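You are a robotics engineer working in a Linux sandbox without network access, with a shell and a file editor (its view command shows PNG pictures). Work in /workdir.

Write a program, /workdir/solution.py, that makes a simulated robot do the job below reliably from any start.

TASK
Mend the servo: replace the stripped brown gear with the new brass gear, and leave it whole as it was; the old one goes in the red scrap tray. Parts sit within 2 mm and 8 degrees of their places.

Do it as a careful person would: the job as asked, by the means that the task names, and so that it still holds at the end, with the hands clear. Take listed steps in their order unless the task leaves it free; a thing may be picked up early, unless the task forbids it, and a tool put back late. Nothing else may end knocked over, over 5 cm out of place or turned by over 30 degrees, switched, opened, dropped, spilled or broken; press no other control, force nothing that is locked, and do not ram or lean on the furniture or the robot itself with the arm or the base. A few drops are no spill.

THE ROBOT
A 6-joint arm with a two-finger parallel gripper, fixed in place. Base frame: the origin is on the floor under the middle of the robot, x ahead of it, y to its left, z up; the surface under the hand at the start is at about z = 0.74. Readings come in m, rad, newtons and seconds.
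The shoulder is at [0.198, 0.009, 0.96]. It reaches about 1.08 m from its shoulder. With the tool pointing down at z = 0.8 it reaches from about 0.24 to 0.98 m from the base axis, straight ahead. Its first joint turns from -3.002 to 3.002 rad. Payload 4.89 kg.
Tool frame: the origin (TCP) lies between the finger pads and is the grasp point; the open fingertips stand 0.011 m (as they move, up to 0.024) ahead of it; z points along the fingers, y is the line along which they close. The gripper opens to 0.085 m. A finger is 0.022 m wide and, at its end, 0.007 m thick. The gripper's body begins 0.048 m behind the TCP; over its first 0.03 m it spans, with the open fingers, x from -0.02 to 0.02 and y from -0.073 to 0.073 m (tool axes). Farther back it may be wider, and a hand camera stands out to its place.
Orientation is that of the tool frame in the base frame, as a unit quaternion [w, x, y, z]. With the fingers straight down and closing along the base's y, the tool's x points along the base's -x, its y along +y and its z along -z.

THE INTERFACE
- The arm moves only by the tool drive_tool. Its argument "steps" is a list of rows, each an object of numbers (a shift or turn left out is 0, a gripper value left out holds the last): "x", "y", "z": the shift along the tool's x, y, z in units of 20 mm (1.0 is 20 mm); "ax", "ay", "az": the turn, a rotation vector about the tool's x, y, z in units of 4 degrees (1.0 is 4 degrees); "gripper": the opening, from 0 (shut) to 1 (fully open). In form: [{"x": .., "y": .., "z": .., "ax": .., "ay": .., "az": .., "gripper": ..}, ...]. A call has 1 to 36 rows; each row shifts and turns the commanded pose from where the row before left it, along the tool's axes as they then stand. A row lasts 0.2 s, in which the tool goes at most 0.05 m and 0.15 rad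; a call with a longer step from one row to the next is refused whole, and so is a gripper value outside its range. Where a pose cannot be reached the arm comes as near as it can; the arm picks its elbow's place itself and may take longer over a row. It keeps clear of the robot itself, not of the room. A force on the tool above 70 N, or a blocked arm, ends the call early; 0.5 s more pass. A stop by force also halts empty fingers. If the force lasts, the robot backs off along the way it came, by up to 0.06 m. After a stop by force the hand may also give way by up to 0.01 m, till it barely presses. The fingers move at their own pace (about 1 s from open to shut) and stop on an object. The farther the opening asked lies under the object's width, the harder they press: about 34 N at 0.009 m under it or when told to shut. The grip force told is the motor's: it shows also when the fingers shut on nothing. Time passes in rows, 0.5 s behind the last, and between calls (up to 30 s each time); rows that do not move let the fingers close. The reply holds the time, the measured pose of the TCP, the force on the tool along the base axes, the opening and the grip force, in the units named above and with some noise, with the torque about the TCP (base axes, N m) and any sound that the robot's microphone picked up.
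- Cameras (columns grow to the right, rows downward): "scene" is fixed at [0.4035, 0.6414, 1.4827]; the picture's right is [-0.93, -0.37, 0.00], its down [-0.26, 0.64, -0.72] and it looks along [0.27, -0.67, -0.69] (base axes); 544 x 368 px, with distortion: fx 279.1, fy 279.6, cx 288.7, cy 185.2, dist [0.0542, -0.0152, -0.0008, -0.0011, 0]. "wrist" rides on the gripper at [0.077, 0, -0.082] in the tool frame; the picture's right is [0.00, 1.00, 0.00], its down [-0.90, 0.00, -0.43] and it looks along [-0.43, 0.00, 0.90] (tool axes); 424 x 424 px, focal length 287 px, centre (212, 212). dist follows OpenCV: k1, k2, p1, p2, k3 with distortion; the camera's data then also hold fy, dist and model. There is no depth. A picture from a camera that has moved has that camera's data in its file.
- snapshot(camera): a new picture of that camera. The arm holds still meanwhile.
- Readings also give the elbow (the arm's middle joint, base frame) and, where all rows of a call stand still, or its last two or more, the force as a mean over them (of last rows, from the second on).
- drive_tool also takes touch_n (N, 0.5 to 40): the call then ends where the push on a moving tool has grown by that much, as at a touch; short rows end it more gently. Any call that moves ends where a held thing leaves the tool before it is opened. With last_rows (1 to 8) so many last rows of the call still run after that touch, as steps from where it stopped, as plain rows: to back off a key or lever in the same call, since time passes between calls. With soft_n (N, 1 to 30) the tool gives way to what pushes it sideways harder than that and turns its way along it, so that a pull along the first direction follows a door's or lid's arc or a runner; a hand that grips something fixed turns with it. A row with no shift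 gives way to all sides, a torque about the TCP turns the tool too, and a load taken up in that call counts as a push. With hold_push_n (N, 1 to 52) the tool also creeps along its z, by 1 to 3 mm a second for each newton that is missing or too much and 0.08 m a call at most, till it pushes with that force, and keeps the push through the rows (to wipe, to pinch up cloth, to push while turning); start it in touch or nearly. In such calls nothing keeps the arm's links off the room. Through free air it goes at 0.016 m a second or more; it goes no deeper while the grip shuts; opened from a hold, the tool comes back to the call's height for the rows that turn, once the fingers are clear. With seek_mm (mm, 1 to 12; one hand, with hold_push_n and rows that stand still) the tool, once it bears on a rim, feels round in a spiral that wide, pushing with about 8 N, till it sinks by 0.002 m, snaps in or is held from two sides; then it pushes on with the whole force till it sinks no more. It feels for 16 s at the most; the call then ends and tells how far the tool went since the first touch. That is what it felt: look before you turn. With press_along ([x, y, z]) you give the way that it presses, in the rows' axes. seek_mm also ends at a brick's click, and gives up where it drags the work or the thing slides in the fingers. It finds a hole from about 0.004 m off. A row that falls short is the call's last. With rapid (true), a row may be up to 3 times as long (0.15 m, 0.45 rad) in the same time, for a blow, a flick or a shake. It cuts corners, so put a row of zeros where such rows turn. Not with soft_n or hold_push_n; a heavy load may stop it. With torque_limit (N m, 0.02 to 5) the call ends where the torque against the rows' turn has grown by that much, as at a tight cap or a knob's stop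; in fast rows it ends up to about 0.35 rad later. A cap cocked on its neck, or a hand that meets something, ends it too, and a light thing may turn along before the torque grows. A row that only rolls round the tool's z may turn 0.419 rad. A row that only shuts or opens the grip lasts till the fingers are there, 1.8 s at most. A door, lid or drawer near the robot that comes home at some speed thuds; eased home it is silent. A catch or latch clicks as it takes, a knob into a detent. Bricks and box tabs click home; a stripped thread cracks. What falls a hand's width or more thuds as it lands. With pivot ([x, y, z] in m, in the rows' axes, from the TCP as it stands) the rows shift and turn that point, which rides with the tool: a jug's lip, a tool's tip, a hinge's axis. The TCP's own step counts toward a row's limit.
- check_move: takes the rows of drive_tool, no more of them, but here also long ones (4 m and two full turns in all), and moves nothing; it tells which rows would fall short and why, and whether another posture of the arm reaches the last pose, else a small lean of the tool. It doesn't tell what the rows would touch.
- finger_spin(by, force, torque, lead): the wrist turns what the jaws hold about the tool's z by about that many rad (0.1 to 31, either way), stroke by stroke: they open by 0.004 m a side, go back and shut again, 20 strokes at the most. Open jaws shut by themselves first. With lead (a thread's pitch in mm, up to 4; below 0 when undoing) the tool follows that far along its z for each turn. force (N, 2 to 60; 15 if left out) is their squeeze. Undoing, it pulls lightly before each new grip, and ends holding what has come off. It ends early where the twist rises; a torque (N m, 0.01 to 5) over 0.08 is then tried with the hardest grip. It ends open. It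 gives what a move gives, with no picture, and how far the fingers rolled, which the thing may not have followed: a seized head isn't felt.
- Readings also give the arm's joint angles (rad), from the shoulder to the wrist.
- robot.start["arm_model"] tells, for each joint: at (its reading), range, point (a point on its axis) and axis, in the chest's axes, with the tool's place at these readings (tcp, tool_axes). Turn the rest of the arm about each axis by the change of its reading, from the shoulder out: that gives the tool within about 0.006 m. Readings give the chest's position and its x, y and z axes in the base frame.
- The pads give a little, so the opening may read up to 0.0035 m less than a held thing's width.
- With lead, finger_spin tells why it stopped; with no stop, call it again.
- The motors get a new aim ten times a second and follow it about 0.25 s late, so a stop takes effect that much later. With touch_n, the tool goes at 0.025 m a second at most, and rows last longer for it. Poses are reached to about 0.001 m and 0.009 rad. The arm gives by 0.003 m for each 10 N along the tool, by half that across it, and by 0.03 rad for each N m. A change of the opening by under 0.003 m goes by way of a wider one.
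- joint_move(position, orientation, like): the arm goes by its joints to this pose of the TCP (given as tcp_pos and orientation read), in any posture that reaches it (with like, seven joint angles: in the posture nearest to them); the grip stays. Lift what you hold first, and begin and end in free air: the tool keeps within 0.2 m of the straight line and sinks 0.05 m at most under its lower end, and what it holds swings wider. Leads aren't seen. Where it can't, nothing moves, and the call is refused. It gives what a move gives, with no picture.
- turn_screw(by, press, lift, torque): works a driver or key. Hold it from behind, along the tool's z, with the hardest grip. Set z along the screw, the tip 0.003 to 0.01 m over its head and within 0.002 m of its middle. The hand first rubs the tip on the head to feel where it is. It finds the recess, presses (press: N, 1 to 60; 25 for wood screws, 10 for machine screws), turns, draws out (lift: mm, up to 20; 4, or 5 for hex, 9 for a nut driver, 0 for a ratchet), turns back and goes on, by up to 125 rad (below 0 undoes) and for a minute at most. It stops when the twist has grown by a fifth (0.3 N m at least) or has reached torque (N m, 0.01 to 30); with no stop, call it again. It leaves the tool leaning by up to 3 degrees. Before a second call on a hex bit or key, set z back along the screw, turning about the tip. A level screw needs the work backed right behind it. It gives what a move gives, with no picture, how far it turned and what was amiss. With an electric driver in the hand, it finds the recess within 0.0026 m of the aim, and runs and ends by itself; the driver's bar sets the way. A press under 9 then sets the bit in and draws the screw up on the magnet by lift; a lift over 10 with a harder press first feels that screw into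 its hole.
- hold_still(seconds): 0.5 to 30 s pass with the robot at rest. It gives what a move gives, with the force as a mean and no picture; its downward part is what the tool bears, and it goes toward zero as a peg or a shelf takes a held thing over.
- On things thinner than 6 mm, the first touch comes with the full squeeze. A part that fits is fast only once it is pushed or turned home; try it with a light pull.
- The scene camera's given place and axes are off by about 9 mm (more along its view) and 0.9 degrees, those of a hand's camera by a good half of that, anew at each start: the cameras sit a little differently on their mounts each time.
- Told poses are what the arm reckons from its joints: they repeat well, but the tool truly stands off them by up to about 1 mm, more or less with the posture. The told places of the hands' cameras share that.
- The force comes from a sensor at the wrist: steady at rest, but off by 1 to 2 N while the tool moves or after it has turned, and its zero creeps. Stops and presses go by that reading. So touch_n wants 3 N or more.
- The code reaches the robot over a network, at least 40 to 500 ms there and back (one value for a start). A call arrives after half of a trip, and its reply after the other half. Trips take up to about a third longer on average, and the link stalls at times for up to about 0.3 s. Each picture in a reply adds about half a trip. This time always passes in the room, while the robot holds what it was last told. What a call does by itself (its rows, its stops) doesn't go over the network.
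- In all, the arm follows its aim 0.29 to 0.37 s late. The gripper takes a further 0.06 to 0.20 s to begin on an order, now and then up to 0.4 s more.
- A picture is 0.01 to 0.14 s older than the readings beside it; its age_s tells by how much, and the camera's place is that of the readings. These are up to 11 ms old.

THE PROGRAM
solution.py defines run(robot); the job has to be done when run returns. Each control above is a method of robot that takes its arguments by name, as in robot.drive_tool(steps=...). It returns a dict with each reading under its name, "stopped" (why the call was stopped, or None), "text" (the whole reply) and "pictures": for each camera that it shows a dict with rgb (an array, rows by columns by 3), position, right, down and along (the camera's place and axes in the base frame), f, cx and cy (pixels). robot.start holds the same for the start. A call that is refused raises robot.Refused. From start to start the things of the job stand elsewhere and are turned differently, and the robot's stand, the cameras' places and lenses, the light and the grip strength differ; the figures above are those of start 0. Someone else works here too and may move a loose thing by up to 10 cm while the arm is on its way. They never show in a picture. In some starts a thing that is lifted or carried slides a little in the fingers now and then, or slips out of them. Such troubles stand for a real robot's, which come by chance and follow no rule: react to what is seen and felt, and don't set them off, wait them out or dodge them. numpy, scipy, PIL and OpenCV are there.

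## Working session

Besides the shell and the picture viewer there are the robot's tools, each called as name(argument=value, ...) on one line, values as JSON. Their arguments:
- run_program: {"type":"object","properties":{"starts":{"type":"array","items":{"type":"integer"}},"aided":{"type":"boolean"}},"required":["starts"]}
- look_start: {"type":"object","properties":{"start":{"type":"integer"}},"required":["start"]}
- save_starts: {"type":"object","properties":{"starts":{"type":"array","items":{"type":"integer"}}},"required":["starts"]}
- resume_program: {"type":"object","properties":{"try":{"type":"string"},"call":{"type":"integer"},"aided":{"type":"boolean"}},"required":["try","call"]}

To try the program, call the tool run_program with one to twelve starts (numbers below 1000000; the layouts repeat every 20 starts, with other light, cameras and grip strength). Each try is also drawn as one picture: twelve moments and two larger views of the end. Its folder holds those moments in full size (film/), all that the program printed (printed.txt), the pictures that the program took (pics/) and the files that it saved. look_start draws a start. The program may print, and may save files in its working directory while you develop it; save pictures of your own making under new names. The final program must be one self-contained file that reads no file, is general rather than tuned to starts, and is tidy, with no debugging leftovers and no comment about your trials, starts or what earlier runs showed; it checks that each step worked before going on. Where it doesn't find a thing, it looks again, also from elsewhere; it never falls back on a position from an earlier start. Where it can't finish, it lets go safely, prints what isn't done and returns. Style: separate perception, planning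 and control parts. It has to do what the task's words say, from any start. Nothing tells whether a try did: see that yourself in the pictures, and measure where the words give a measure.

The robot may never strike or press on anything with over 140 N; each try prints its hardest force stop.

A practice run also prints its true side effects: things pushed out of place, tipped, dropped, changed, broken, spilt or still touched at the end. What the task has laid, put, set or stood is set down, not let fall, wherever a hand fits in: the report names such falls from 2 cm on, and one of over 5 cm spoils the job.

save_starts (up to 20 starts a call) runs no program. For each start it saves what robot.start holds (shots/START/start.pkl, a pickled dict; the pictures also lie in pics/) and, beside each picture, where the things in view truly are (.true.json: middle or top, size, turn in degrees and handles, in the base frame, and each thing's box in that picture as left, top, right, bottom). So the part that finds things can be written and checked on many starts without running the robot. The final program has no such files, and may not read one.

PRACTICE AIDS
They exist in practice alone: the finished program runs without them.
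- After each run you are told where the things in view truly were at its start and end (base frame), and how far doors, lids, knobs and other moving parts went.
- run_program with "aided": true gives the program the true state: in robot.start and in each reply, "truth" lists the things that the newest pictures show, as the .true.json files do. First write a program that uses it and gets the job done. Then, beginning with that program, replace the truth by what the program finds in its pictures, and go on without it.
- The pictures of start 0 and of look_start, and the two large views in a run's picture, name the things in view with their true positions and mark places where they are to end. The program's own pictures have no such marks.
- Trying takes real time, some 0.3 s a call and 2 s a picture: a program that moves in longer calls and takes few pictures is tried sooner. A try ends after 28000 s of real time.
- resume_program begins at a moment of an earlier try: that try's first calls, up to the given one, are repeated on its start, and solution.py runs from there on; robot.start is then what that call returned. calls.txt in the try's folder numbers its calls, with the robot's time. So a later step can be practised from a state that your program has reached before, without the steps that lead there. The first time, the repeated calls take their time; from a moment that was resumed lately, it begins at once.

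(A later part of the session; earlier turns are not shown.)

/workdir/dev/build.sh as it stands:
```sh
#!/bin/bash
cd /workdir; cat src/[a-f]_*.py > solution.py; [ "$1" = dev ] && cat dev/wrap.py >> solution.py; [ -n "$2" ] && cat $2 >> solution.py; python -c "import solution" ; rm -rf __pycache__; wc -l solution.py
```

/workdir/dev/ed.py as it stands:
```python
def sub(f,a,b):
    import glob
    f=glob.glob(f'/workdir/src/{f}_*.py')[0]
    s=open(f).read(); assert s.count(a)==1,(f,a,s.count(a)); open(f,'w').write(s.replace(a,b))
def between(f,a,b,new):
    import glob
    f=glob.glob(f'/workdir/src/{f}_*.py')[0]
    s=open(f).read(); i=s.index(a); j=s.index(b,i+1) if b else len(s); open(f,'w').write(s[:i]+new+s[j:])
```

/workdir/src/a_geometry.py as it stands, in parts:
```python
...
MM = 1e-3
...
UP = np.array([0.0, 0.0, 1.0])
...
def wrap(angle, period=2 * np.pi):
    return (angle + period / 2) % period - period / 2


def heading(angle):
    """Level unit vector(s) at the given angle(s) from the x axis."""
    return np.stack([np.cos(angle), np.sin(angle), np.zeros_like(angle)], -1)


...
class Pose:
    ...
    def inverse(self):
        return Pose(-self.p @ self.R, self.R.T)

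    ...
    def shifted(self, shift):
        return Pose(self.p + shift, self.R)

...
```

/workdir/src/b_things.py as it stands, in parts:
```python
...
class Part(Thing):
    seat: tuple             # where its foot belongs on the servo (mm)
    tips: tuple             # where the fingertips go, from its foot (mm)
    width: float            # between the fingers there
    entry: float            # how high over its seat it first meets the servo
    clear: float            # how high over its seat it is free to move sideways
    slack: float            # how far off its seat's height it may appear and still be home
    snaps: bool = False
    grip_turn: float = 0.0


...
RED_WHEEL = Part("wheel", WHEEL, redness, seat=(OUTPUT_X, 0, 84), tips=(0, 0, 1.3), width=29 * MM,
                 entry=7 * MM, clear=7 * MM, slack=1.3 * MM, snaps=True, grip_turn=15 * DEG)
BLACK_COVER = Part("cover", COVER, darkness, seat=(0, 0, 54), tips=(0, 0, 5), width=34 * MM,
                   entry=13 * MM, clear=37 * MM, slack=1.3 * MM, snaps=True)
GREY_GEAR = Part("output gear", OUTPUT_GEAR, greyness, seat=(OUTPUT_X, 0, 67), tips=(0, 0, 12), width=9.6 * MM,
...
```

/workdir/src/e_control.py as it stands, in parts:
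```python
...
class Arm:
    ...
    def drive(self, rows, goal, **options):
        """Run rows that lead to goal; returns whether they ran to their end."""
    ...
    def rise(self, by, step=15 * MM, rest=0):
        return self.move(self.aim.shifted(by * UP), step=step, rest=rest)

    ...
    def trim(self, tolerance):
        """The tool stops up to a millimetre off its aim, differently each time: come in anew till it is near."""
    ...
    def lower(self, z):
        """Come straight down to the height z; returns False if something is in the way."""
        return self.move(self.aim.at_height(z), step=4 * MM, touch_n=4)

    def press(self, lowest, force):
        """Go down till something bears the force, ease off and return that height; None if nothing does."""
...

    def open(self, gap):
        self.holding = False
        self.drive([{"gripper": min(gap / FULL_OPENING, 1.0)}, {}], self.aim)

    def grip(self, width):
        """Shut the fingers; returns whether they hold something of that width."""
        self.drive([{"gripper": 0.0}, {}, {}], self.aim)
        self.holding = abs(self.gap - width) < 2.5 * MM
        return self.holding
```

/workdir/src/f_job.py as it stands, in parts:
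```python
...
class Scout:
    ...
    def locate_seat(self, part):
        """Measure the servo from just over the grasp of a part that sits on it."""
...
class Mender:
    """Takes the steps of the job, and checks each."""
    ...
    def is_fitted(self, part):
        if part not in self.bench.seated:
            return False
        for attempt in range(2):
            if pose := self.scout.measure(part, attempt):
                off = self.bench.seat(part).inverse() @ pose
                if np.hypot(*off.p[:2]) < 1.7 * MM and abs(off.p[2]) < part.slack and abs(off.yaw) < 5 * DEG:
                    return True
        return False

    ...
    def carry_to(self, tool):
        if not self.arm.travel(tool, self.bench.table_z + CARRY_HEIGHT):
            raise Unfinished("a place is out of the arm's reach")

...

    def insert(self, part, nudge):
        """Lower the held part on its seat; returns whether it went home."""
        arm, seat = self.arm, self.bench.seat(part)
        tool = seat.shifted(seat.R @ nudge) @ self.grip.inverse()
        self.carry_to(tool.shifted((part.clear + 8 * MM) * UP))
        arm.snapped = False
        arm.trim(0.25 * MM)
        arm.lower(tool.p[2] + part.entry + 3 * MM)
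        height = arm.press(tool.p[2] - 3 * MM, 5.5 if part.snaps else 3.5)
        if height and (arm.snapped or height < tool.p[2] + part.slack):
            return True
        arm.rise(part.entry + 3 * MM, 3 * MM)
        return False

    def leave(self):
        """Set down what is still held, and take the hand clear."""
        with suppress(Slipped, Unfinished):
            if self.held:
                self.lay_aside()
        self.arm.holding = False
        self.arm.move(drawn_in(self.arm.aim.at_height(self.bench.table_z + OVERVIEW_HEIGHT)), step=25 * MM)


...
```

```bash
cd /workdir && cat src/c_perception.py; cat dev/wrap.py; cat /tmp/x_map.py
```

```text
# ======================================================================================
# Perception
# ======================================================================================

FULL_CONTRAST = 0.08    # colour slope per pixel, as a share of the brightness, of a clear edge
WIDEST_SEARCH = 60      # pixels
GOOD_FIT = 0.65         # the score from which a shape counts as found
FAIR_FIT = 0.55         # the score that is enough where the shape is expected


class View:
    """A picture with its camera. `mount` corrects the told pose; `hiders` are (shape, pose)."""

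    def __init__(self, picture, mount=Pose(), hiders=()):
        self.rgb = np.asarray(picture["rgb"], np.float32)
        self.smooth = cv2.GaussianBlur(self.rgb, (0, 0), 0.7)
        axes = np.array([picture["right"], picture["down"], picture["along"]]).T
        self.told = Pose(picture["position"], rotation(rotation_vector(axes)))
        self.camera = self.told @ mount
        self.focal = np.array([picture["f"], picture.get("fy", picture["f"])])
        self.centre = np.array([picture["cx"], picture["cy"]]) - 0.5
        self.hiders = list(hiders)
        if picture.get("dist") is not None:
            matrix = np.diag([*self.focal, 1.0])
            matrix[:2, 2] = self.centre
            self.smooth = cv2.undistort(self.smooth, matrix, np.asarray(picture["dist"], float))

    @property
    def tool(self):
        return self.told @ CAMERA_MOUNT.inverse()

    @cached_property
    def slopes(self):
        """Each colour's change per column and row, as a share of the brightness there."""
        soft = cv2.GaussianBlur(self.smooth, (0, 0), 0.6)
        brightness = cv2.blur(soft.mean(2), (7, 7)) + 25
        slopes = np.array(np.gradient(soft, axis=(1, 0))) / brightness[..., None]
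        return np.pad(slopes, [(0, 0), (WIDEST_SEARCH,) * 2, (WIDEST_SEARCH,) * 2, (0, 0)])

    def project(self, points, camera=None):
        seen = (camera or self.camera).inner(points)
        return seen[..., :2] / np.maximum(seen[..., 2:], 1 * MM) * self.focal + self.centre

    def rays(self, pixels):
        flat = (np.asarray(pixels, float) - self.centre) / self.focal
        return np.concatenate([flat, np.ones_like(flat[..., :1])], -1) @ self.camera.R.T

    def on_level(self, pixels, z):
        rays = self.rays(pixels)
        return self.camera.p + rays * (z - self.camera.p[2]) / np.minimum(rays[..., 2:], -1e-3)

    def frames(self, pixels, margin=3):
        size = np.array(self.rgb.shape[1::-1])
        return ((pixels >= margin) & (pixels <= size - 1 - margin)).all(-1)

    def colours(self, pixels):
        grid = pixels.astype(np.float32)
        return cv2.remap(self.smooth, grid[..., 0], grid[..., 1], cv2.INTER_CUBIC,
                         borderMode=cv2.BORDER_REPLICATE)

    def hidden(self, points, more=()):
        """Which points have a solid between them and the camera."""
        rays = self.camera.p - points
        path = points[:, None] + rays[:, None] * np.linspace(0.01, 0.8, 80)[:, None]
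        hidden = np.zeros(len(points), bool)
        for hiders, margin in ((self.hiders, 0.8 * MM), (more, 0)):
            for shape, pose in hiders:
                hidden |= shape.distance(pose.inner(path)).min(1) < margin
        return hidden

    def silhouette(self, things):
        mask = np.zeros(self.rgb.shape[:2], np.uint8)
        for shape, pose in things:
            for solid in shape.solids:
                points = pose.outer(solid.points())
                points = points[self.camera.inner(points)[:, 2] > 0.02]
                if len(points) > 2:
                    hull = cv2.convexHull(np.round(self.project(points) * 8).astype(np.int32))
                    cv2.fillConvexPoly(mask, hull, 1, shift=3)
        return mask


class Edges:
    """The outline points of a shape that a view shows, and the picture's edges near them."""

    def __init__(self, view, shape, pose):
        points, outward = pose.outer(shape.points), shape.outward @ pose.R.T
        rays = view.camera.p - points
        expected = shape.side * (rays * outward).sum(1) >= 0
        resolved = (shape.size * view.focal[0] / np.linalg.norm(rays, axis=1) - 0.5).clip(0.1, 1)
        share = shape.share * resolved
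        shown = expected & view.frames(view.project(points)) & ~view.hidden(points, [(shape, pose)])
        self.view, self.shape, self.shown = view, shape, shown
        self.points, self.share, self.colour = shape.points[shown], share[shown], shape.colour[shown]
        self.coverage = self.share.sum() / share[expected].sum()
        self.place(pose)

    def place(self, pose):
        outward = self.shape.outward[self.shown] * 0.1 * MM
        self.pixels = self.view.project(pose.outer(self.points))
        along = self.view.project(pose.outer(self.points + np.cross(UP, outward))) - self.pixels
        away = self.view.project(pose.outer(self.points + outward)) - self.pixels
        normals = along[:, ::-1] * [1, -1] / np.linalg.norm(along, axis=1, keepdims=True)
        self.normals = normals * np.sign((normals * away).sum(1, keepdims=True))

    def best_shift(self, reach):
        """The score and the shift, within reach pixels, at which the outlines lie best."""
        span = 2 * reach + 1
        scores = np.zeros((span, span), np.float32)
        corners = np.round(self.pixels).astype(int) + WIDEST_SEARCH - reach
        for (column, row), (du, dv), colour, share in zip(corners, self.normals.tolist(), self.colour, self.share):
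            across, down = self.view.slopes[:, row:row + span, column:column + span]
            inward = cv2.addWeighted(across, -du, down, -dv, 0)
            if colour.any():
                contrast = cv2.transform(inward, colour[None]).clip(0)
            else:
                contrast = 0.6 * np.sqrt(cv2.transform(inward * inward, np.ones((1, 3))))
            scores += float(share) * contrast / (contrast + FULL_CONTRAST)
        _, score, _, place = cv2.minMaxLoc(scores)
        return score / self.share.sum(), np.array(place) - reach

    def match(self, reach):
        """Find each point's edge within reach pixels across the outline."""
        steps = np.arange(-reach - 1, reach + 1.01, 0.5)
        profile = self.view.colours(self.pixels[:, None] + self.normals[:, None] * steps[:, None])
        brightness = profile.mean((1, 2))[:, None] + 25
        inward, colour = profile[:, :-2] - profile[:, 2:], self.colour[:, None]
        contrast = np.where(colour.any(-1), (inward * colour).sum(-1), 0.6 * np.linalg.norm(inward, axis=-1))
        contrast /= brightness
        nearness = np.exp(-0.5 * (steps[2:-2] / reach) ** 2)
        peak = (contrast[:, 1:-1] * nearness).argmax(1) + 1
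        before, top, after = (contrast[np.arange(len(peak)), peak + k] for k in (-1, 0, 1))
        between = 0.5 * (after - before) / np.maximum(2 * top - before - after, 1e-6)
        self.offsets = steps[peak + 1] + 0.5 * between.clip(-1, 1)
        self.targets = self.pixels + self.normals * self.offsets[:, None]
        self.strength = (top / FULL_CONTRAST).clip(0, 1)

    def misfit(self, pose, camera=None):
        across = ((self.view.project(pose.outer(self.points), camera) - self.targets) * self.normals).sum(1)
        return across * self.strength / self.shape.blur[self.shown]

    def score(self):
        """The share of the shown outlines that lie on clear edges."""
        near = np.exp(-0.5 * (self.offsets / (0.7 + 0.5 * self.shape.blur[self.shown])) ** 2)
        return float(self.share @ (self.strength * near) / self.share.sum())


def search(view, shape, guess, reach, turns=(0.0,)):
    """The pose near guess, shifted on its level and turned by one of turns, that lies best."""
    middle = guess.outer(shape.middle)
    pixels = min(int(reach * view.focal[0] / np.linalg.norm(middle - view.camera.p)) + 1, WIDEST_SEARCH)
    best_score, best = 0, guess
    for turn in turns:
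        pose = guess.turned(turn * UP)
        edges = Edges(view, shape, pose)
        if edges.coverage < 0.25:
            continue
        score, shift = edges.best_shift(pixels)
        if score > best_score:
            best_score, best = score, pose.shifted(view.on_level(view.project(middle) + shift, middle[2]) - middle)
    return best


def refine(views, shape, guess, shift, turn, frame=None):
    """Fit a shape's pose to the edges in views; returns the pose and a score from 0 to 1.

    shift (mm) and turn (degrees) tell how far it may be off guess, along and about the axes of frame.
    """
    frame = frame or Pose(guess.p)
    spread = np.concatenate([np.array(shift) * MM, np.array(turn) * DEG])

    def posed(x):
        return guess.turned(frame.R @ (x * spread)[3:], frame.p).shifted(frame.R @ (x * spread)[:3])

    def misfit(x):
        pose = posed(x)
        errors = np.concatenate([e.misfit(pose) for e in edges])
        return np.concatenate([0.5 * errors / (1 + errors ** 2 / 4) ** 0.4, x])

    edges = [e for e in (Edges(view, shape, guess) for view in views) if e.coverage >= 0.25]
    if not edges:
        return guess, 0.0
    x = np.zeros(6)
    for reach in (3, 2, 2, 2):
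        for e in edges:
            e.match(reach)
        x = least_squares(misfit, x, method="lm", max_nfev=60).x
        for e in edges:
            e.place(posed(x))
    for e in edges:
        e.match(2)
    return posed(x), min(e.score() for e in edges)


def calibrate(views, things):
    """Find how the hand camera truly sits, from views of upright things, given as (shape, pose).

    Returns the mount's correction, the things' poses and each view's score for each thing.
    """
    def unpack(x):
        poses = [pose.shifted([dx, dy, 0]).turned(turn * UP)
                 for (_, pose), (dx, dy, turn) in zip(things, x[6:].reshape(-1, 3))]
        return Pose(x[:3], rotation(x[3:6])), poses

    def misfit(x):
        mount, poses = unpack(x)
        errors = [e.misfit(poses[k], e.view.told @ mount) for k, e in matches]
        return np.concatenate(errors + [x[:3] / (10 * MM), x[3:6] / DEG])

    x = np.zeros(6 + 3 * len(things))
    for reach in (25 * MM, 3 * MM):
        mount, poses = unpack(x)
        matches, scores = [], np.zeros((len(views), len(things)))
        for n, view in enumerate(views):
            view.camera = view.told @ mount
            for k, (shape, _) in enumerate(things):
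                pose = search(view, shape, poses[k], reach)
                pose, scores[n, k] = refine([view], shape, pose, (8, 8, 8), (0.5, 0.5, 4))
                if scores[n, k] > 0.5:
                    matches.append((k, Edges(view, shape, pose)))
                    matches[-1][1].match(2)
        x = least_squares(misfit, x, x_scale=MM, loss="soft_l1").x
    return *unpack(x), scores


def patches(view, thing, z, count):
    """Places on the level z where something of a thing's size and tint stands out the most."""
    size = thing.shape.radius * view.focal[0] / (1.15 * (view.camera.p[2] - z))
    tint = thing.tint(*cv2.split(view.smooth.clip(0) + 15))
    tint = (tint - np.median(tint)).clip(0)
    shown = 1 - cv2.dilate(view.silhouette(view.hiders), np.ones((5, 5))).astype(np.float32)
    near, wide = (cv2.GaussianBlur(tint * shown, (0, 0), sigma) / (cv2.GaussianBlur(shown, (0, 0), sigma) + 1e-4)
                  for sigma in (0.5 * size, 1.3 * size))
    contrast = (near - wide) * shown
    window = np.ones((2 * int(size) + 1,) * 2)
    rows, columns = np.nonzero((contrast == cv2.dilate(contrast, window)) & (contrast > 0.005))
    best = np.argsort(-contrast[rows, columns])[:count]
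    return view.on_level(np.c_[columns, rows][best], z + thing.shape.middle[2]) - thing.shape.middle


def recognise(view, shape, guess, reach, swing=0.0, depth=0.0):
    """The upright pose that fits the view best, and its score.

    It may be off guess by reach on its level, by swing in its turn and by depth in its height.
    """
    swing = min(swing, shape.period / 2)
    turns = np.linspace(-swing, swing, 2 * round(swing / (6 * DEG)) + 1)
    shift, turn = np.array([3, 3, 0]) + depth / MM, (0, 0, 4 if shape.period else 0)
    pose, score = max((refine([view], shape, start, shift, turn)
                       for start in (search(view, shape, guess, reach, turns), guess)), key=lambda fit: fit[1])
    return like_turned(pose, shape, guess.yaw), score


def triangulate(views, shape, first):
    """Find in the second view what the first shows at the pose first; returns its pose in both and its score."""
    second, _ = recognise(views[1], shape, first, 8 * MM, 24 * DEG)
    across = []
    for view, pose in zip(views, (first, second)):
        ray = pose.outer(shape.middle) - view.camera.p
        across.append(np.eye(3) - np.outer(ray, ray) / (ray @ ray))
    middle = np.linalg.solve(sum(across), sum(a @ view.camera.p for a, view in zip(across, views)))
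    return refine(views, shape, Pose(middle - shape.middle, second.R), (2, 2, 2), (0, 0, 3 if shape.period else 0))


def held_pose(view, shape, grip):
    """A held part's pose in the tool frame, seen near grip, where it should be; None if it has slid from there."""
    expected = view.tool @ grip
    pose, score = recognise(view, shape, expected, 5 * MM, 24 * DEG, 1 * MM)
    if score < GOOD_FIT or level_distance(pose.p, expected.p) > 1.2 * MM:
        return None
    expected = expected.turned(wrap(pose.yaw - expected.yaw) * UP)
    pose, _ = refine([view], shape, expected, (0.4, 0.4, 0.8), (0, 0, 2 if shape.period else 0))
    return view.tool.inverse() @ pose


def sightings(view, thing, z, depth):
    """Poses at which the view seems to show a thing standing about at the level z, the likeliest first."""
    fits = [recognise(view, thing.shape, Pose.upright(place), 0.8 * thing.shape.radius, np.pi, depth)
            for place in patches(view, thing, z, 4)]
    return [pose for pose, score in sorted(fits, key=lambda fit: -fit[1]) if score > GOOD_FIT]


def bare_table(view, centre, reach=0.3, cell=2.5 * MM):
    """Places on the table around centre, and how far the table is seen to be bare around each."""
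    steps = np.arange(-reach, reach, cell)
    places = centre + np.stack(np.meshgrid(steps, steps, [0.0]), -1)[:, :, 0]
    pixels = view.project(places)
    logs = np.log(cv2.blur(view.colours(pixels), (3, 3)).clip(0) + 15)
    shown = view.frames(pixels)
    logs -= np.median(logs[shown & (level_distance(places, centre) < reach / 2)], 0)
    bare = shown & (np.ptp(logs, axis=-1) < 0.2) & (np.abs(logs.mean(-1)) < 0.7)
    room = cv2.distanceTransform(np.pad(bare, 1).astype(np.uint8), cv2.DIST_L2, 5)[1:-1, 1:-1] * cell
    return places[::4, ::4].reshape(-1, 3), room[::4, ::4].ravel()




# ---- development logging (not part of the final program) ----
import pickle as _pk, sys as _sys, traceback as _tb, time as _time
_L=[]; _notes=[]; _T={}
def _f(v,k=1000,n=1): return '['+' '.join(f'{x*k:.{n}f}' for x in np.ravel(v))+']'
def _s(v):
    if isinstance(v,Pose): return f'{_f(v.p,n=2)}@{v.yaw/DEG:.1f}/{min(v.tilt,np.pi-v.tilt)/DEG:.1f}'
    if isinstance(v,Thing): return v.name
    if isinstance(v,Shape): return ([k for k,x in globals().items() if x is v]+['shape'])[0]
    if isinstance(v,View): return f'view{getattr(v,"n","")}'
    if isinstance(v,(list,tuple)): return '('+', '.join(map(_s,v[:6]))+')'
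    if isinstance(v,np.ndarray): return _f(v,1,3) if v.size<13 else 'array'
    if isinstance(v,float): return f'{v:.4f}'
    return str(v) if isinstance(v,(int,str,type(None),np.bool_)) else getattr(v,'__name__','.')
_depth=[0]
def _trace(owner,name,enter=False):
    g=globals() if owner is None else None
    fn=g.get(name) if g else getattr(owner,name,None)
    if fn is None: return
    def w(*a,**k):
        head=f"{name}({', '.join(_s(x) for x in a[0 if g else 1:])})"
        if enter: _L.append('  '*_depth[0]+'> '+head)
        _depth[0]+=1
        try: r=fn(*a,**k)
        except Exception as e:
            _L.append('  '*_depth[0]+f'! {head} {e!r}')
            if name in _STEPS: _notes.append(f'{head} {e!r}')
            raise
        finally: _depth[0]-=1
        _L.append('  '*_depth[0]+f'= {head} -> {_s(r)}')
        if name in _WATCH and (r is None or r is False or r is np.False_): _notes.append(f"{name}({_s(a[1]) if len(a)>1 and isinstance(a[1],Thing) else ''})")
        if name=='is_fitted' and not r and a[1] in a[0].bench.seated: _notes.append('UNFIT '+a[1].name)
        if name=='is_scrapped' and not r and a[1] not in a[0].bench.seated: _notes.append('UNSCRAPPED')
        return r
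    if g: g[name]=w
    else: setattr(owner,name,w)
_STEPS=('survey','take_off','scrap','fit','is_off','is_scrapped','is_fitted')
_WATCH=('pick','insert','sight_seat','measure','check_servo','check_tray','feel_height','lower','press','set_down')
for _n in('recognise','calibrate','parking_pose','sightings','held_pose'): _trace(None,_n)
for _n in('press','lower','grip'): _trace(Arm,_n)
_trim=Arm.trim
def _trim2(self,*a):
    n=len(_L); e=self.pose.p-self.aim.p; _trim(self,*a); _L.append('  '*_depth[0]+f'= trim {_f(e)} -> {_f(self.pose.p-self.aim.p)} in {len(_L)-n}')
Arm.trim=_trim2
for _c in(Scout,Mender):
    for _n in list(vars(_c)):
        if _n[0]!='_' and _n not in('look','look_from','overlook','steps','carry_to','take','look_past_part') and callable(vars(_c)[_n]): _trace(_c,_n,True)
_refine=refine
def refine(views,*a,**k):
    r=_refine(views,*a,**k)
    if len(views)>1: _L.append('  '*_depth[0]+f'= refine {_s(views)} {_s(a[0])} {_s(a[1])} -> {_s(r)}')
    return r
_look=Scout.look; _pics=[]
def _look2(self,*a,**k):
    v=_look(self,*a,**k); v.n=len(_pics)
    who=[f.name for f in _tb.extract_stack() if f.name not in('w','_look2','look_from','<genexpr>','<listcomp>')][-1]
    p=dict(self.robot.pic); p.update(gap=self.arm.gap,mount=(self.mount.p,self.mount.R),tag=who,truth=list(_T.values()),table_z=self.bench.table_z); _pics.append(p)
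    return v
Scout.look=_look2
class _Robot:
    def __init__(s,r): s.r=r; s.Refused=r.Refused; s.start={k:v for k,v in r.start.items() if k!='truth'}; s.see(r.start); s.gap=1
    def see(s,o):
        out=''
        for t in o.pop('truth',None) or []:
            if 'centre' not in t: continue
            b=_T.get(t['name']); _T[t['name']]=t
            if b and (np.abs(np.subtract(b['centre'],t['centre'])).max()>0.0015 or abs(b.get('tilt',0)-t.get('tilt',0))>1): out+=f" |{t['name'].split()[1]} {_f(t['centre'],n=0)}@{t.get('yaw')}/{t.get('tilt')}"
        return out
    def snapshot(s,**k):
        o=s.r.snapshot(**k); s.pic=o['pictures'][k['camera']]; _L.append('  '*_depth[0]+f'pic {len(_pics)}'+s.see(o)); return o
    def __getattr__(s,name):
        def call(**k):
            o=getattr(s.r,name)(**k)
            if 'tcp_pos' not in o: _L.append(f'{name} {o.get("text")}'); return o
            R=Rotation.from_quat(np.roll(o['orientation'],-1)).as_matrix()
            st=(o['stopped'] or '').replace('the force on the tool changed by as much as was asked','TOUCH').split('; the commanded')[0]
            if st and 'TOUCH' not in st: _notes.append(st[:80])
            F=o.get('mean force',o['ft_force'])
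            if np.linalg.norm(F)>14: _notes.append(f"F{_f(F,1,0)}@{o['clock']}")
            _L.append('  '*_depth[0]+f"{o['clock']} n{len(k.get('steps',[]))}{'t' if 'touch_n' in k else ''} {_f(o['tcp_pos'])}@{Pose(R=R).yaw/DEG:.1f}/{180-Pose(R=R).tilt/DEG:.1f} F{_f(F,1)} g{o['finger_gap']*1000:.1f} {st} {o.get('heard') or ''}"+s.see(o))
            return o
        return call
_run=run
def run(robot):
    t=_time.process_time()
    try: _run(_Robot(robot))
    except Exception: _L.append(_tb.format_exc()); _notes.append(_tb.format_exc()[-500:])
    open('log.txt','w').write('\n'.join(_L)+'\n'); _pk.dump([{k:v for k,v in p.items() if k!='rgb'} for p in _pics],open('pics.pkl','wb'))
    if _T:
        def P(n): t=[t for t in _T.values() if n in t['name']][0]; return Pose.upright([*t['centre'][:2],t['foot_top_z'][0]],t['yaw']*DEG),t['tilt']
        S=P('vice')[0]; bad=[]
        try:
            for n,seat in (('wheel',RED_WHEEL.seat),('cover',BLACK_COVER.seat),('output',GREY_GEAR.seat),('brass',BRASS_GEAR.seat),('bearing',(-16,0,73)),('first',(1,0,54)),('second',(-16,0,58))):
                p,tilt=P(n); o=S.inverse()@p
                if np.linalg.norm(o.p/MM-seat)>1.9 or tilt>2 or (n in('wheel','cover') and abs(o.yaw)>4*DEG): bad.append(f'{n}{_f(o.p-np.array(seat)*MM)}@{o.yaw/DEG:.0f}/{tilt}')
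            if level_distance(P('brown')[0].p,P('red scrap')[0].p)>.04: bad.append('brown')
        except IndexError: bad.append('?')
        print('TRUTH', bad or 'ok',end='; ')
    print(f'{len(_pics)} pics cpu {_time.process_time()-t:.0f};','; '.join(_notes)[:700])

def _run(robot):
    arm=Arm(robot); arm.holding=True
    servo=Pose.upright(arm.pose.p,10*DEG); z0=0.8229
    base=Pose.downward([0.2730,0.5094,z0],190*DEG)
    rng=np.random.default_rng(1); out=[]; shown=0
    for k in range(24):
        d=heading(rng.uniform(0,6.28))*1.0*MM
        tool=base.shifted(servo.R@d); arm.aim=arm.pose
        arm.move(tool.shifted(16*MM*UP),step=3*MM,rest=2); arm.snapped=False
        h=arm.press(z0-3*MM,3); p1=arm.pose
        s=f"at{_f(((p1.p-base.p)@servo.R)[:2])} h{(arm.pose.p[2]-z0)/MM:.1f}"
        if not arm.snapped:
            t=arm.reading['clock']
            r=arm.reading=robot.drive_tool(steps=[{}]*3,hold_push_n=6,seek_mm=2)
            if shown<2: print(r['text'][:700]); shown+=1
            s+=f" seek {r['clock']-t:.0f}s ->{_f(((arm.pose.p-base.p)@servo.R)[:2])} h{(arm.pose.p[2]-z0)/MM:.1f} F{_f(r['ft_force'],1,0)} {r.get('heard')} {str(r['stopped'])[:30]} {_f(_T['servo in its vice']['centre'][:2],n=0)}"
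            arm.aim=arm.pose
        if arm.pose.p[2]<z0+1.5*MM: base=Pose([*(0.5*base.p+0.5*arm.pose.p)[:2],z0],base.R)
        out.append(s); arm.rise(z0+18*MM-arm.pose.p[2],3*MM,2)
    print('\n'.join(out))
```

```bash
cd /workdir && ls runs | tail -20; cat runs/023*/printed.txt | cut -c1-800; python dev/cov.py 021 | tail -40
```

```text
020_start26
020_start27
020_start28
020_start29
020_start30
020_start31
021_start32
021_start33
021_start34
021_start35
021_start36
021_start37
021_start38
021_start39
021_start40
021_start41
021_start42
021_start43
022_start37
023_start37
clock: 454.6
tcp_pos: [0.2733, 0.5092, 0.8231]
orientation: [0.0, -0.08, 0.997, 0.003]
ft_force: [-0.7, 0.4, 1.3]
mean force: [0.4, -0.06, 5.22]
wrist_torque: [0.01, -0.16, -0.05]
finger_gap: 0.0341
grasp_force: 29.0
joint angles: [0.927, 0.403, 0.0, 1.986, 2.391, 1.567, 0.766]
elbow: [0.1541, 0.1374, 1.351]
joints allow a turn about the tool's z of: [2.269, -3.665]
the tool went since the first touch: [0.001, -0.0007, -0.0044]
chest position: [-0.0001, -0.0, 0.96]
chest axes: [[1.0, 0.0, 0.0], [0.0, 1.0, 0.0], [0.0, 0.0, 1.0]]
heard: snap
stopped in row 3: it sank and bears again, or is held from two sides; the commanded pose is now the measured one
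clock: 481.5
tcp_pos: [0.2732, 0.509, 0.8232]
orientation: [0.001, -0.092, 0.996, 0.001]
ft_force: [1.0, 0.2, 0.8]
mean force: [-1.22, 0.25, 5.49]
wrist_torque: [0.0, 0.08, 0.02]
finger_gap: 0.0341
grasp_force: 28.6
joint angles: [0.929, 0.403, 0.0, 1.986, 2.391, 1.571, 0.747]
elbow: [0.1539, 0.138, 1.351]
joints allow a turn about the tool's z of: [2.269, -3.665]
the tool went since the first touch: [-0.0014, 0.0, -0.0045]
chest position: [-0.0001, -0.0, 0.96]
chest axes: [[1.0, 0.0, 0.0], [0.0, 1.0, 0.0], [0.0, 0.0, 1.0]]
heard: snap
stopped in row 3: it sank and bears again, or is held from two sides; the commanded pose is now the measured one
at[-1.1 0.4] h5.3 seek 8s ->[0.3 -0.2] h0.2 F[-1 0 1] snap stopped in row 3: it sank and  [273 509]
at[1.4 -0.5] h5.2 seek 15s ->[-0.0 -0.3] h0.3 F[1 0 1] snap stopped in row 3: it sank and  [273 508]
at[0.5 0.9] h4.8 seek 5s ->[-0.3 -0.3] h0.5 F[0 1 1] snap stopped in row 3: it sank and  [273 508]
at[0.4 0.3] h4.8 seek 6s ->[-0.2 -0.1] h0.3 F[1 1 1] snap stopped in row 3: it sank and  [273 508]
at[-0.9 0.9] h5.0 seek 5s ->[-0.5 -0.5] h0.3 F[1 1 1] snap stopped in row 3: it sank and  [273 508]
at[-0.2 0.3] h5.0 seek 2s ->[-0.5 -0.4] h0.2 F[1 1 0] snap stopped in row 3: it sank and  [273 508]
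at[0.8 -0.7] h5.0 seek 7s ->[-0.4 -0.3] h0.3 F[0 1 0] snap stopped in row 3: it sank and  [272 507]
at[-1.2 1.1] h4.8 seek 7s ->[-0.3 -0.2] h0.5 F[0 1 2] snap stopped in row 3: it sank and  [272 507]
at[-1.8 -1.2] h5.3 seek 5s ->[-0.3 -0.4] h0.3 F[0 1 2] snap stopped in row 3: it sank and  [272 507]
at[0.6 0.2] h4.9 seek 3s ->[-0.2 -0.1] h0.4 F[-0 0 1] snap stopped in row 3: it sank and  [272 507]
at[-0.4 -1.2] h5.0 seek 6s ->[-0.3 -0.2] h0.4 F[-0 0 1] snap stopped in row 3: it sank and  [272 507]
at[-0.5 -0.1] h1.4 seek 2s ->[-0.3 0.0] h0.4 F[0 -0 1] snap stopped in row 3: it sank and  [272 507]
at[-0.5 1.0] h5.1 seek 3s ->[-0.3 -0.2] h0.3 F[-1 1 1] snap stopped in row 3: it sank and  [272 507]
at[0.4 -0.6] h4.9 seek 4s ->[-0.0 -0.1] h0.2 F[0 0 0] snap stopped in row 3: it sank and  [272 507]
at[-0.4 1.2] h5.1 seek 4s ->[-0.1 -0.0] h0.3 F[0 -0 1] snap stopped in row 3: it sank and  [272 507]
at[-1.2 0.3] h4.9 seek 4s ->[-0.1 -0.1] h0.3 F[0 0 1] snap stopped in row 3: it sank and  [272 507]
at[0.6 0.1] h4.9 seek 6s ->[-0.2 -0.0] h0.3 F[-0 1 1] snap stopped in row 3: it sank and  [271 507]
at[-0.5 1.1] h5.4 seek 4s ->[-0.2 -0.3] h0.2 F[-0 0 -1] snap stopped in row 3: it sank and  [271 506]
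at[-0.1 0.4] h1.7 seek 2s ->[-0.2 -0.1] h0.1 F[-1 -1 0] snap stopped in row 3: it sank and  [271 506]
at[0.1 0.3] h1.2 seek 2s ->[0.1 -0.2] h0.3 F[0 -1 1] snap stopped in row 3: it sank and  [271 506]
at[0.1 -0.5] h4.7 seek 6s ->[-0.2 0.1] h0.2 F[0 1 1] snap stopped in row 3: it sank and  [271 506]
at[0.3 1.1] h5.2 seek 8s ->[-0.2 0.1] h0.2 F[0 1 0] snap stopped in row 3: it sank and  [271 506]
at[-1.1 0.0] h4.9 seek 4s ->[-0.2 -0.0] h0.1 F[-0 0 1] snap stopped in row 3: it sank and  [271 506]
at[0.9 -0.6] h4.9 seek 6s ->[-0.2 -0.3] h0.3 F[1 0 1] snap stopped in row 3: it sank and  [271 506]
TRUTH ['wheel[-89.8 -3.5 -84.0]@1/0', 'cover[0.0 0.0 17.0]@-0/0', '?']; 0 pics cpu 1; stopped in row 3: it sank and bears again, or is held from two sides; stopped in row 3: it sank and bears again, or is held from two sides; stopped in row 3: it sank and bears again, or is held from two sides; stopped in row 3: it sank and bears again, or is held from two sides; stopped in row 3: it sank and bears again, or is held from two sides; stopped in row 3: it sank and bears again, or is held from two sides; stopped in row 3: it sank and bears again, or is held from two sides; stopped in row 3: it sank and bears again, or is held from two sides; stopped in row 3: it sank and bears again, or is held from two sides; stopped in row 3: it sank and bears again, or is held from two sides; 
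021_start37
   output sits [-0.25 -0.04  0.54]
   False grip [ 0.03  0.   28.84] -> [-0.14  0.08 28.45] aim [ 0.13 -0.1 ] end [-0.31 -0.33] yaw 0.2 tilt 0.2 h 4.6 F [ 0.  -0.9  7.3] b2 b4 o2 o4
   False grip [-0.14  0.08 28.45] -> [-0.13  0.07 28.43] aim [ 0.87 -0.12] end [ 1.28 -0.09] yaw 0.2 tilt 0.2 h 4.7 F [-0.7  1.3  5.1]
   False grip [-0.13  0.07 28.43] -> [-0.14  0.07 28.44] aim [-1.21  0.19] end [-0.68 -0.31] yaw 0.1 tilt 0.2 h 4.7 F [ 0.9 -0.1  5. ]
   False grip [-0.14  0.07 28.44] -> [-0.14  0.07 28.44] aim [0.07 0.68] end [-0.02  0.79] yaw 0.0 tilt 0.1 h 4.8 F [ 0.6 -1.2  6.9]
   False grip [-0.14  0.07 28.44] -> [-0.15  0.08 28.45] aim [ 0.14 -1.1 ] end [-0.28 -0.62] yaw 0.1 tilt 0.2 h 4.4 F [0.2 0.4 6.8]
   False grip [-0.15  0.08 28.45] -> [-0.14  0.06 28.44] aim [0.82 0.9 ] end [0.98 1.28] yaw 0.2 tilt 0.2 h 4.9 F [-0.  -0.2  7.2]
   False grip [-0.14  0.06 28.44] -> [-0.15  0.06 28.46] aim [-0.81 -1.03] end [-0.89 -0.91] yaw 0.0 tilt 0.2 h 4.6 F [-0.5  0.3  7. ]
   False grip [-0.15  0.06 28.46] -> [-0.15  0.06 28.46] aim [-0.87  0.66] end [-0.9   1.07] yaw 0.1 tilt 0.3 h 4.6 F [-0.2  0.5  5.4]
   False grip [-0.15  0.06 28.46] -> [-0.15  0.05 28.46] aim [ 0.6  -1.14] end [ 1.14 -0.93] yaw 0.1 tilt 0.3 h 4.6 F [-0.5  0.5  7. ]
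    True grip [ 0.2   0.   28.34] -> [-0.12  0.04 27.96] aim [-0.25 -0.07] end [-0.03 -0.  ] yaw 0.3 tilt 0.0 h 0.3 F [-0.6 -0.9  5.6]
021_start38
   output sits [0.29 0.22 0.5 ]
   False grip [-0.43  0.   28.4 ] -> [ 0.12  0.09 28.16] aim [0.36 0.16] end [-0.27  0.1 ] yaw 0.3 tilt 0.1 h 4.3 F [ 0.2 -0.4  6.5] b2 b4 o2 o4
    True grip [ 0.12  0.09 28.16] -> [ 0.18  0.1  28.09] aim [ 0.73 -0.33] end [0.11 0.46] yaw 0.2 tilt 0.1 h 0.6 F [-2.9  0.3  6.1]
021_start40
   output sits [ 0.46 -0.17  0.11]
   False grip [ 0.14  0.   28.45] -> [ 0.61  0.07 28.44] aim [ 0.53 -0.2 ] end [ 0.67 -0.06] yaw -0.2 tilt 0.2 h 4.5 F [-1.1  0.   7.1]
   False grip [ 0.61  0.07 28.44] -> [ 0.69  0.06 28.33] aim [ 1.53 -0.25] end [ 1.74 -0.18] yaw -0.2 tilt 0.2 h 5.0 F [-1.  -0.1  7.2]
    True grip [ 0.69  0.06 28.33] -> [ 0.7   0.06 28.33] aim [-0.1  -0.17] end [-0.03 -0.1 ] yaw -0.2 tilt 0.3 h 0.4 F [-1.4 -0.8  7.7]
021_start41
   output sits [-0.53  0.28  0.71]
   False grip [ 0.31  0.   28.21] -> [ 0.71 -0.2  28.17] aim [0.86 0.34] end [0.62 0.54] yaw 0.6 tilt 0.1 h 5.1 F [-0.7 -0.1  6. ]
   False grip [ 0.71 -0.2  28.17] -> [ 0.77 -0.23 28.11] aim [1.39 0.23] end [ 1.51 -0.52] yaw 0.6 tilt 0.1 h 5.2 F [-0.7 -0.7  6.4]
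   False grip [ 0.77 -0.23 28.11] -> [ 0.77 -0.24 28.11] aim [0.15 0.44] end [-0.31  0.98] yaw 0.7 tilt 0.1 h 5.1 F [ 0.6 -1.4  6.8]
   False grip [ 0.77 -0.24 28.11] -> [ 0.78 -0.24 28.09] aim [0.71 1.15] end [ 1.1  -0.03] yaw 0.3 tilt 0.1 h 5.0 F [-0.6 -1.   6.7]
    True grip [ 0.78 -0.24 28.09] -> [ 0.78 -0.24 28.09] aim [ 0.89 -0.56] end [-0.27 -0.23] yaw 0.4 tilt 0.3 h 0.9 F [-2.   1.5  6.3]
```

```bash
cd /workdir && python - <<'E'
exec(open('dev/ed.py').read())
sub('e','''    def open(self, gap):''','''    def seek(self, force):
        """Feel round for a way down from where the tool bears; returns the height at which it ends."""
        self.drive([{}] * 3, self.aim, hold_push_n=force, seek_mm=2)
        self.aim = self.pose
        return self.aim.p[2]

    def open(self, gap):''')
between('f','''    def insert(self, part, nudge):''','''    def leave(self):''','''    def insert(self, part, nudge):
        """Lower the held part on its seat, feeling for it if need be; returns whether it went home."""
        arm, seat = self.arm, self.bench.seat(part)
        tool = seat.shifted(seat.R @ nudge) @ self.grip.inverse()

        def is_home(height):
            return arm.snapped or height < tool.p[2] + part.slack

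        self.carry_to(tool.shifted((part.clear + 8 * MM) * UP))
        arm.snapped = False
        arm.trim(0.25 * MM)
        arm.lower(tool.p[2] + part.entry + 3 * MM)
        height = arm.press(tool.p[2] - 3 * MM, part.push)
        if height and (is_home(height) or is_home(arm.seek(part.push))):
            return True
        arm.rise(part.entry + 3 * MM, 3 * MM)
        return False

''')
sub('f','off = self.bench.seat(part).inverse() @ pose','off = self.scout.locate_seat(part).inverse() @ pose')
sub('b','''    snaps: bool = False
    grip_turn: float = 0.0
''','''    push: float = 3.5       # the force that takes it home (N)
    grip_turn: float = 0.0  # of the fingers about its axis
''')
sub('b','slack=1.3 * MM, snaps=True, grip_turn','slack=1.3 * MM, push=5.5, grip_turn')
sub('b','slack=1.3 * MM, snaps=True)','slack=1.3 * MM, push=5.5)')
s=open('dev/wrap.py').read()
s=s.replace("for _n in('press','lower','grip')","for _n in('press','lower','grip','seek')")
s=s.replace("if st and 'TOUCH' not in st: _notes.append(st[:80])","if st and 'TOUCH' not in st: _notes.append('SANK' if 'it sank' in st else st[:120])")
open('dev/wrap.py','w').write(s)
E
grep -n snaps src/* dev/*.py
cat > /tmp/x_off.py <<'E'

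_rng=np.random.default_rng()
_ins=Mender.insert; _first=set()
def _ins2(self,part,nudge):
    if part not in _first:
        _first.add(part); nudge=heading(_rng.uniform(0,6.28))*1.6*MM; _notes.append('OFF '+part.name)
    return _ins(self,part,nudge)
Mender.insert=_ins2
E
dev/build.sh dev /tmp/x_off.py
```

```text
src/f_job.py:16:        view = View(self.robot.snapshot(camera="wrist")["pictures"]["wrist"], self.mount, hiders)
dev/base.py:50:        o=s.r.snapshot(camera='wrist'); s.note(o)
dev/last_dev.py:268:    snaps: bool = False
dev/last_dev.py:802:        view = View(self.robot.snapshot(camera="wrist")["pictures"]["wrist"], self.mount, hiders)
dev/last_dev.py:1058:        height = arm.press(tool.p[2] - 3 * MM, 5.5 if part.snaps else 3.5)
dev/last_dev.py:1059:        if height is not None and (arm.snapped or height < tool.p[2] + (1.2 if part.snaps else 4.5) * MM):
dev/last_dev.py:1170:    def snapshot(s,**k):
dev/last_dev.py:1171:        o=s.r.snapshot(**k); s.pic=o['pictures'][k['camera']]; _L.append('  '*_depth[0]+f'pic {len(_pics)}'+s.see(o)); return o
dev/wrap.py:70:    def snapshot(s,**k):
dev/wrap.py:71:        o=s.r.snapshot(**k); s.pic=o['pictures'][k['camera']]; _L.append('  '*_depth[0]+f'pic {len(_pics)}'+s.see(o)); return o
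1322 solution.py
```

run_program(starts=[1,6,17,18,37,41], aided=true)

```text
start 1: the program ran to its end; ended at 497 s after 278 calls; force stops 0; side effects: none; picture: runs/024_start1/film.png
truly, at the start (base frame, m): servo in its vice middle [0.647, -0.359, 0.779], turned -122.0 degrees; new brass gear middle [0.587, -0.605, 0.75], turned -132.0 degrees; black gear cover middle [0.647, -0.359, 0.808], turned -122.0 degrees; red servo wheel middle [0.656, -0.346, 0.829], turned -122.0 degrees; scrap tray top [0.607, -0.182, 0.744], turned -76.0 degrees; white servo tray middle [0.607, -0.617, 0.749], turned -97.0 degrees
truly, at the end (base frame, m): servo in its vice middle [0.647, -0.359, 0.779], turned -122.0 degrees; black gear cover middle [0.647, -0.359, 0.808], turned -122.0 degrees; red servo wheel middle [0.656, -0.346, 0.829], turned -122.0 degrees; stripped brown gear middle [0.608, -0.182, 0.75], turned -17.0 degrees; scrap tray top [0.607, -0.182, 0.744], turned -76.0 degrees; red scrap tray middle [0.607, -0.182, 0.755], turned -76.0 degrees; servo leaflet middle [0.853, -0.336, 0.873], turned -92.0 degrees
The servo is mended and the brown gear is in the scrap tray.
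TRUTH ok; 56 pics cpu 14; OFF brass gear; SANK; OFF output gear; SANK; OFF cover; SANK; OFF wheel; SANK

start 6: the program ran to its end; ended at 497 s after 284 calls; force stops 0; side effects: none; picture: runs/024_start6/film.png
truly, at the start (base frame, m): servo in its vice middle [0.323, 0.546, 0.779], turned 7.0 degrees; black gear cover middle [0.323, 0.546, 0.808], turned 7.0 degrees; red servo wheel middle [0.307, 0.544, 0.829], turned 7.0 degrees; scrap tray top [0.162, 0.589, 0.744], turned 20.0 degrees; red scrap tray middle [0.162, 0.589, 0.755], turned 20.0 degrees; teal junior t-shirt middle [-0.199, 0.566, 0.778], its own corners (two of the hem, then the upper outer ends) [[-0.176, 0.559, 0.773], [-0.197, 0.592, 0.746], [-0.223, 0.507, 0.745], [-0.26, 0.662, 0.745]], the middle of its top edge [-0.269, 0.581, 0.746], 17% lying open; white laundry tub middle [-0.21, 0.56, 0.775], turned 90.0 degrees; servo leaflet middle [0.332, 0.803, 0.873], turned 0.0 degrees
truly, at the end (base frame, m): servo in its vice middle [0.323, 0.546, 0.779], turned 7.0 degrees; grey output gear middle [0.307, 0.544, 0.819], turned 7.0 degrees; black gear cover middle [0.323, 0.546, 0.808], turned 7.0 degrees; red servo wheel middle [0.307, 0.544, 0.829], turned 8.0 degrees; stripped brown gear middle [0.161, 0.589, 0.75], turned 75.0 degrees; scrap tray top [0.162, 0.589, 0.744], turned 20.0 degrees; red scrap tray middle [0.162, 0.589, 0.755], turned 20.0 degrees; servo leaflet middle [0.332, 0.803, 0.873], turned 0.0 degrees
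The servo is mended and the brown gear is in the scrap tray.
TRUTH ok; 56 pics cpu 12; OFF brass gear; SANK; OFF output gear; SANK; OFF cover; SANK; OFF wheel

start 17: the program ran to its end; ended at 485 s after 274 calls; force stops 0; side effects: none; picture: runs/024_start17/film.png
truly, at the start (base frame, m): servo in its vice middle [0.274, 0.509, 0.779], turned 10.0 degrees; new brass gear middle [0.511, 0.406, 0.746], turned -44.0 degrees; black gear cover middle [0.274, 0.509, 0.808], turned 10.0 degrees; red servo wheel middle [0.258, 0.506, 0.829], turned 10.0 degrees; scrap tray top [0.125, 0.629, 0.744], turned 0.0 degrees; teal junior t-shirt middle [-0.249, 0.566, 0.778], its own corners (two of the hem, then the upper outer ends) [[-0.226, 0.559, 0.773], [-0.247, 0.592, 0.746], [-0.273, 0.507, 0.745], [-0.309, 0.662, 0.745]], the middle of its top edge [-0.318, 0.581, 0.746], 17% lying open; white laundry tub middle [-0.26, 0.56, 0.775], turned 90.0 degrees; red scrap tray middle [0.125, 0.629, 0.755], turned 0.0 degrees
truly, at the end (base frame, m): servo in its vice middle [0.273, 0.509, 0.779], turned 10.0 degrees; grey output gear middle [0.258, 0.506, 0.819], turned 11.0 degrees; black gear cover middle [0.273, 0.509, 0.808], turned 10.0 degrees; red servo wheel middle [0.258, 0.506, 0.829], turned 10.0 degrees; stripped brown gear middle [0.125, 0.629, 0.75], turned 79.0 degrees; scrap tray top [0.125, 0.63, 0.744], turned 0.0 degrees; red scrap tray middle [0.125, 0.63, 0.755], turned 0.0 degrees; servo leaflet middle [0.303, 0.808, 0.873], turned 0.0 degrees
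The servo is mended and the brown gear is in the scrap tray.
TRUTH ok; 56 pics cpu 13; OFF brass gear; SANK; OFF output gear; SANK; OFF cover; SANK; OFF wheel

start 18: the program ran to its end; ended at 506 s after 261 calls; force stops 0; side effects: none; picture: runs/024_start18/film.png
truly, at the start (base frame, m): servo in its vice middle [0.632, -0.257, 0.779], turned -134.0 degrees; new brass gear middle [0.605, -0.517, 0.75], turned -150.0 degrees; black gear cover middle [0.632, -0.257, 0.808], turned -134.0 degrees; red servo wheel middle [0.643, -0.246, 0.829], turned -134.0 degrees; scrap tray top [0.664, -0.046, 0.744], turned -98.0 degrees
truly, at the end (base frame, m): servo in its vice middle [0.632, -0.257, 0.779], turned -134.0 degrees; black gear cover middle [0.632, -0.257, 0.808], turned -135.0 degrees; red servo wheel middle [0.643, -0.246, 0.829], turned -133.0 degrees; stripped brown gear middle [0.666, -0.046, 0.75], turned -4.0 degrees; scrap tray top [0.664, -0.046, 0.744], turned -98.0 degrees; red scrap tray middle [0.664, -0.046, 0.755], turned -98.0 degrees; servo leaflet middle [0.914, -0.193, 0.873], turned -91.0 degrees
The servo is mended and the brown gear is in the scrap tray.
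TRUTH ok; 56 pics cpu 13; OFF brass gear; SANK; OFF output gear; SANK; OFF cover; SANK; OFF wheel; SANK

start 37: the program ran to its end; ended at 562 s after 281 calls; force stops 0; side effects: none; picture: runs/024_start37/film.png
truly, at the start (base frame, m): servo in its vice middle [0.274, 0.509, 0.779], turned 10.0 degrees; new brass gear middle [0.511, 0.406, 0.746], turned -44.0 degrees; grey output gear middle [0.258, 0.506, 0.819], turned 10.0 degrees; black gear cover middle [0.274, 0.509, 0.808], turned 10.0 degrees; red servo wheel middle [0.258, 0.506, 0.829], turned 10.0 degrees; scrap tray top [0.125, 0.629, 0.744], turned 0.0 degrees; red scrap tray middle [0.125, 0.629, 0.755], turned 0.0 degrees
truly, at the end (base frame, m): servo in its vice middle [0.273, 0.509, 0.779], turned 10.0 degrees; grey output gear middle [0.258, 0.506, 0.819], turned 12.0 degrees; black gear cover middle [0.273, 0.509, 0.808], turned 9.0 degrees; red servo wheel middle [0.258, 0.506, 0.829], turned 10.0 degrees; stripped brown gear middle [0.124, 0.629, 0.75], turned 79.0 degrees; scrap tray top [0.125, 0.63, 0.744], turned 0.0 degrees; red scrap tray middle [0.125, 0.63, 0.755], turned 0.0 degrees; servo leaflet middle [0.303, 0.808, 0.873], turned 0.0 degrees
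The servo is mended and the brown gear is in the scrap tray.
TRUTH ok; 56 pics cpu 12; OFF brass gear; SANK; OFF output gear; SANK; OFF cover; SANK; OFF wheel; SANK

start 41: the program ran to its end; ended at 513 s after 279 calls; force stops 0; side effects: none; picture: runs/024_start41/film.png
truly, at the start (base frame, m): servo in its vice middle [0.647, -0.359, 0.779], turned -122.0 degrees; new brass gear middle [0.587, -0.605, 0.75], turned -132.0 degrees; black gear cover middle [0.647, -0.359, 0.808], turned -122.0 degrees; red servo wheel middle [0.656, -0.346, 0.829], turned -122.0 degrees; scrap tray top [0.607, -0.182, 0.744], turned -76.0 degrees; teal junior t-shirt middle [0.616, 0.2, 0.778], its own corners (two of the hem, then the upper outer ends) [[0.609, 0.176, 0.773], [0.641, 0.198, 0.746], [0.557, 0.223, 0.745], [0.712, 0.26, 0.745]], the middle of its top edge [0.631, 0.269, 0.746], 17% lying open; white laundry tub middle [0.61, 0.21, 0.775], turned 0.0 degrees; red scrap tray middle [0.607, -0.182, 0.755], turned -76.0 degrees
truly, at the end (base frame, m): servo in its vice middle [0.647, -0.359, 0.779], turned -122.0 degrees; black gear cover middle [0.647, -0.359, 0.808], turned -123.0 degrees; red servo wheel middle [0.656, -0.346, 0.829], turned -122.0 degrees; stripped brown gear middle [0.607, -0.183, 0.75], turned -17.0 degrees; scrap tray top [0.607, -0.182, 0.744], turned -76.0 degrees; red scrap tray middle [0.607, -0.182, 0.755], turned -76.0 degrees; servo leaflet middle [0.853, -0.336, 0.873], turned -92.0 degrees
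The servo is mended and the brown gear is in the scrap tray.
TRUTH ok; 56 pics cpu 14; OFF brass gear; SANK; OFF output gear; SANK; OFF cover; SANK; OFF wheel; SANK
```

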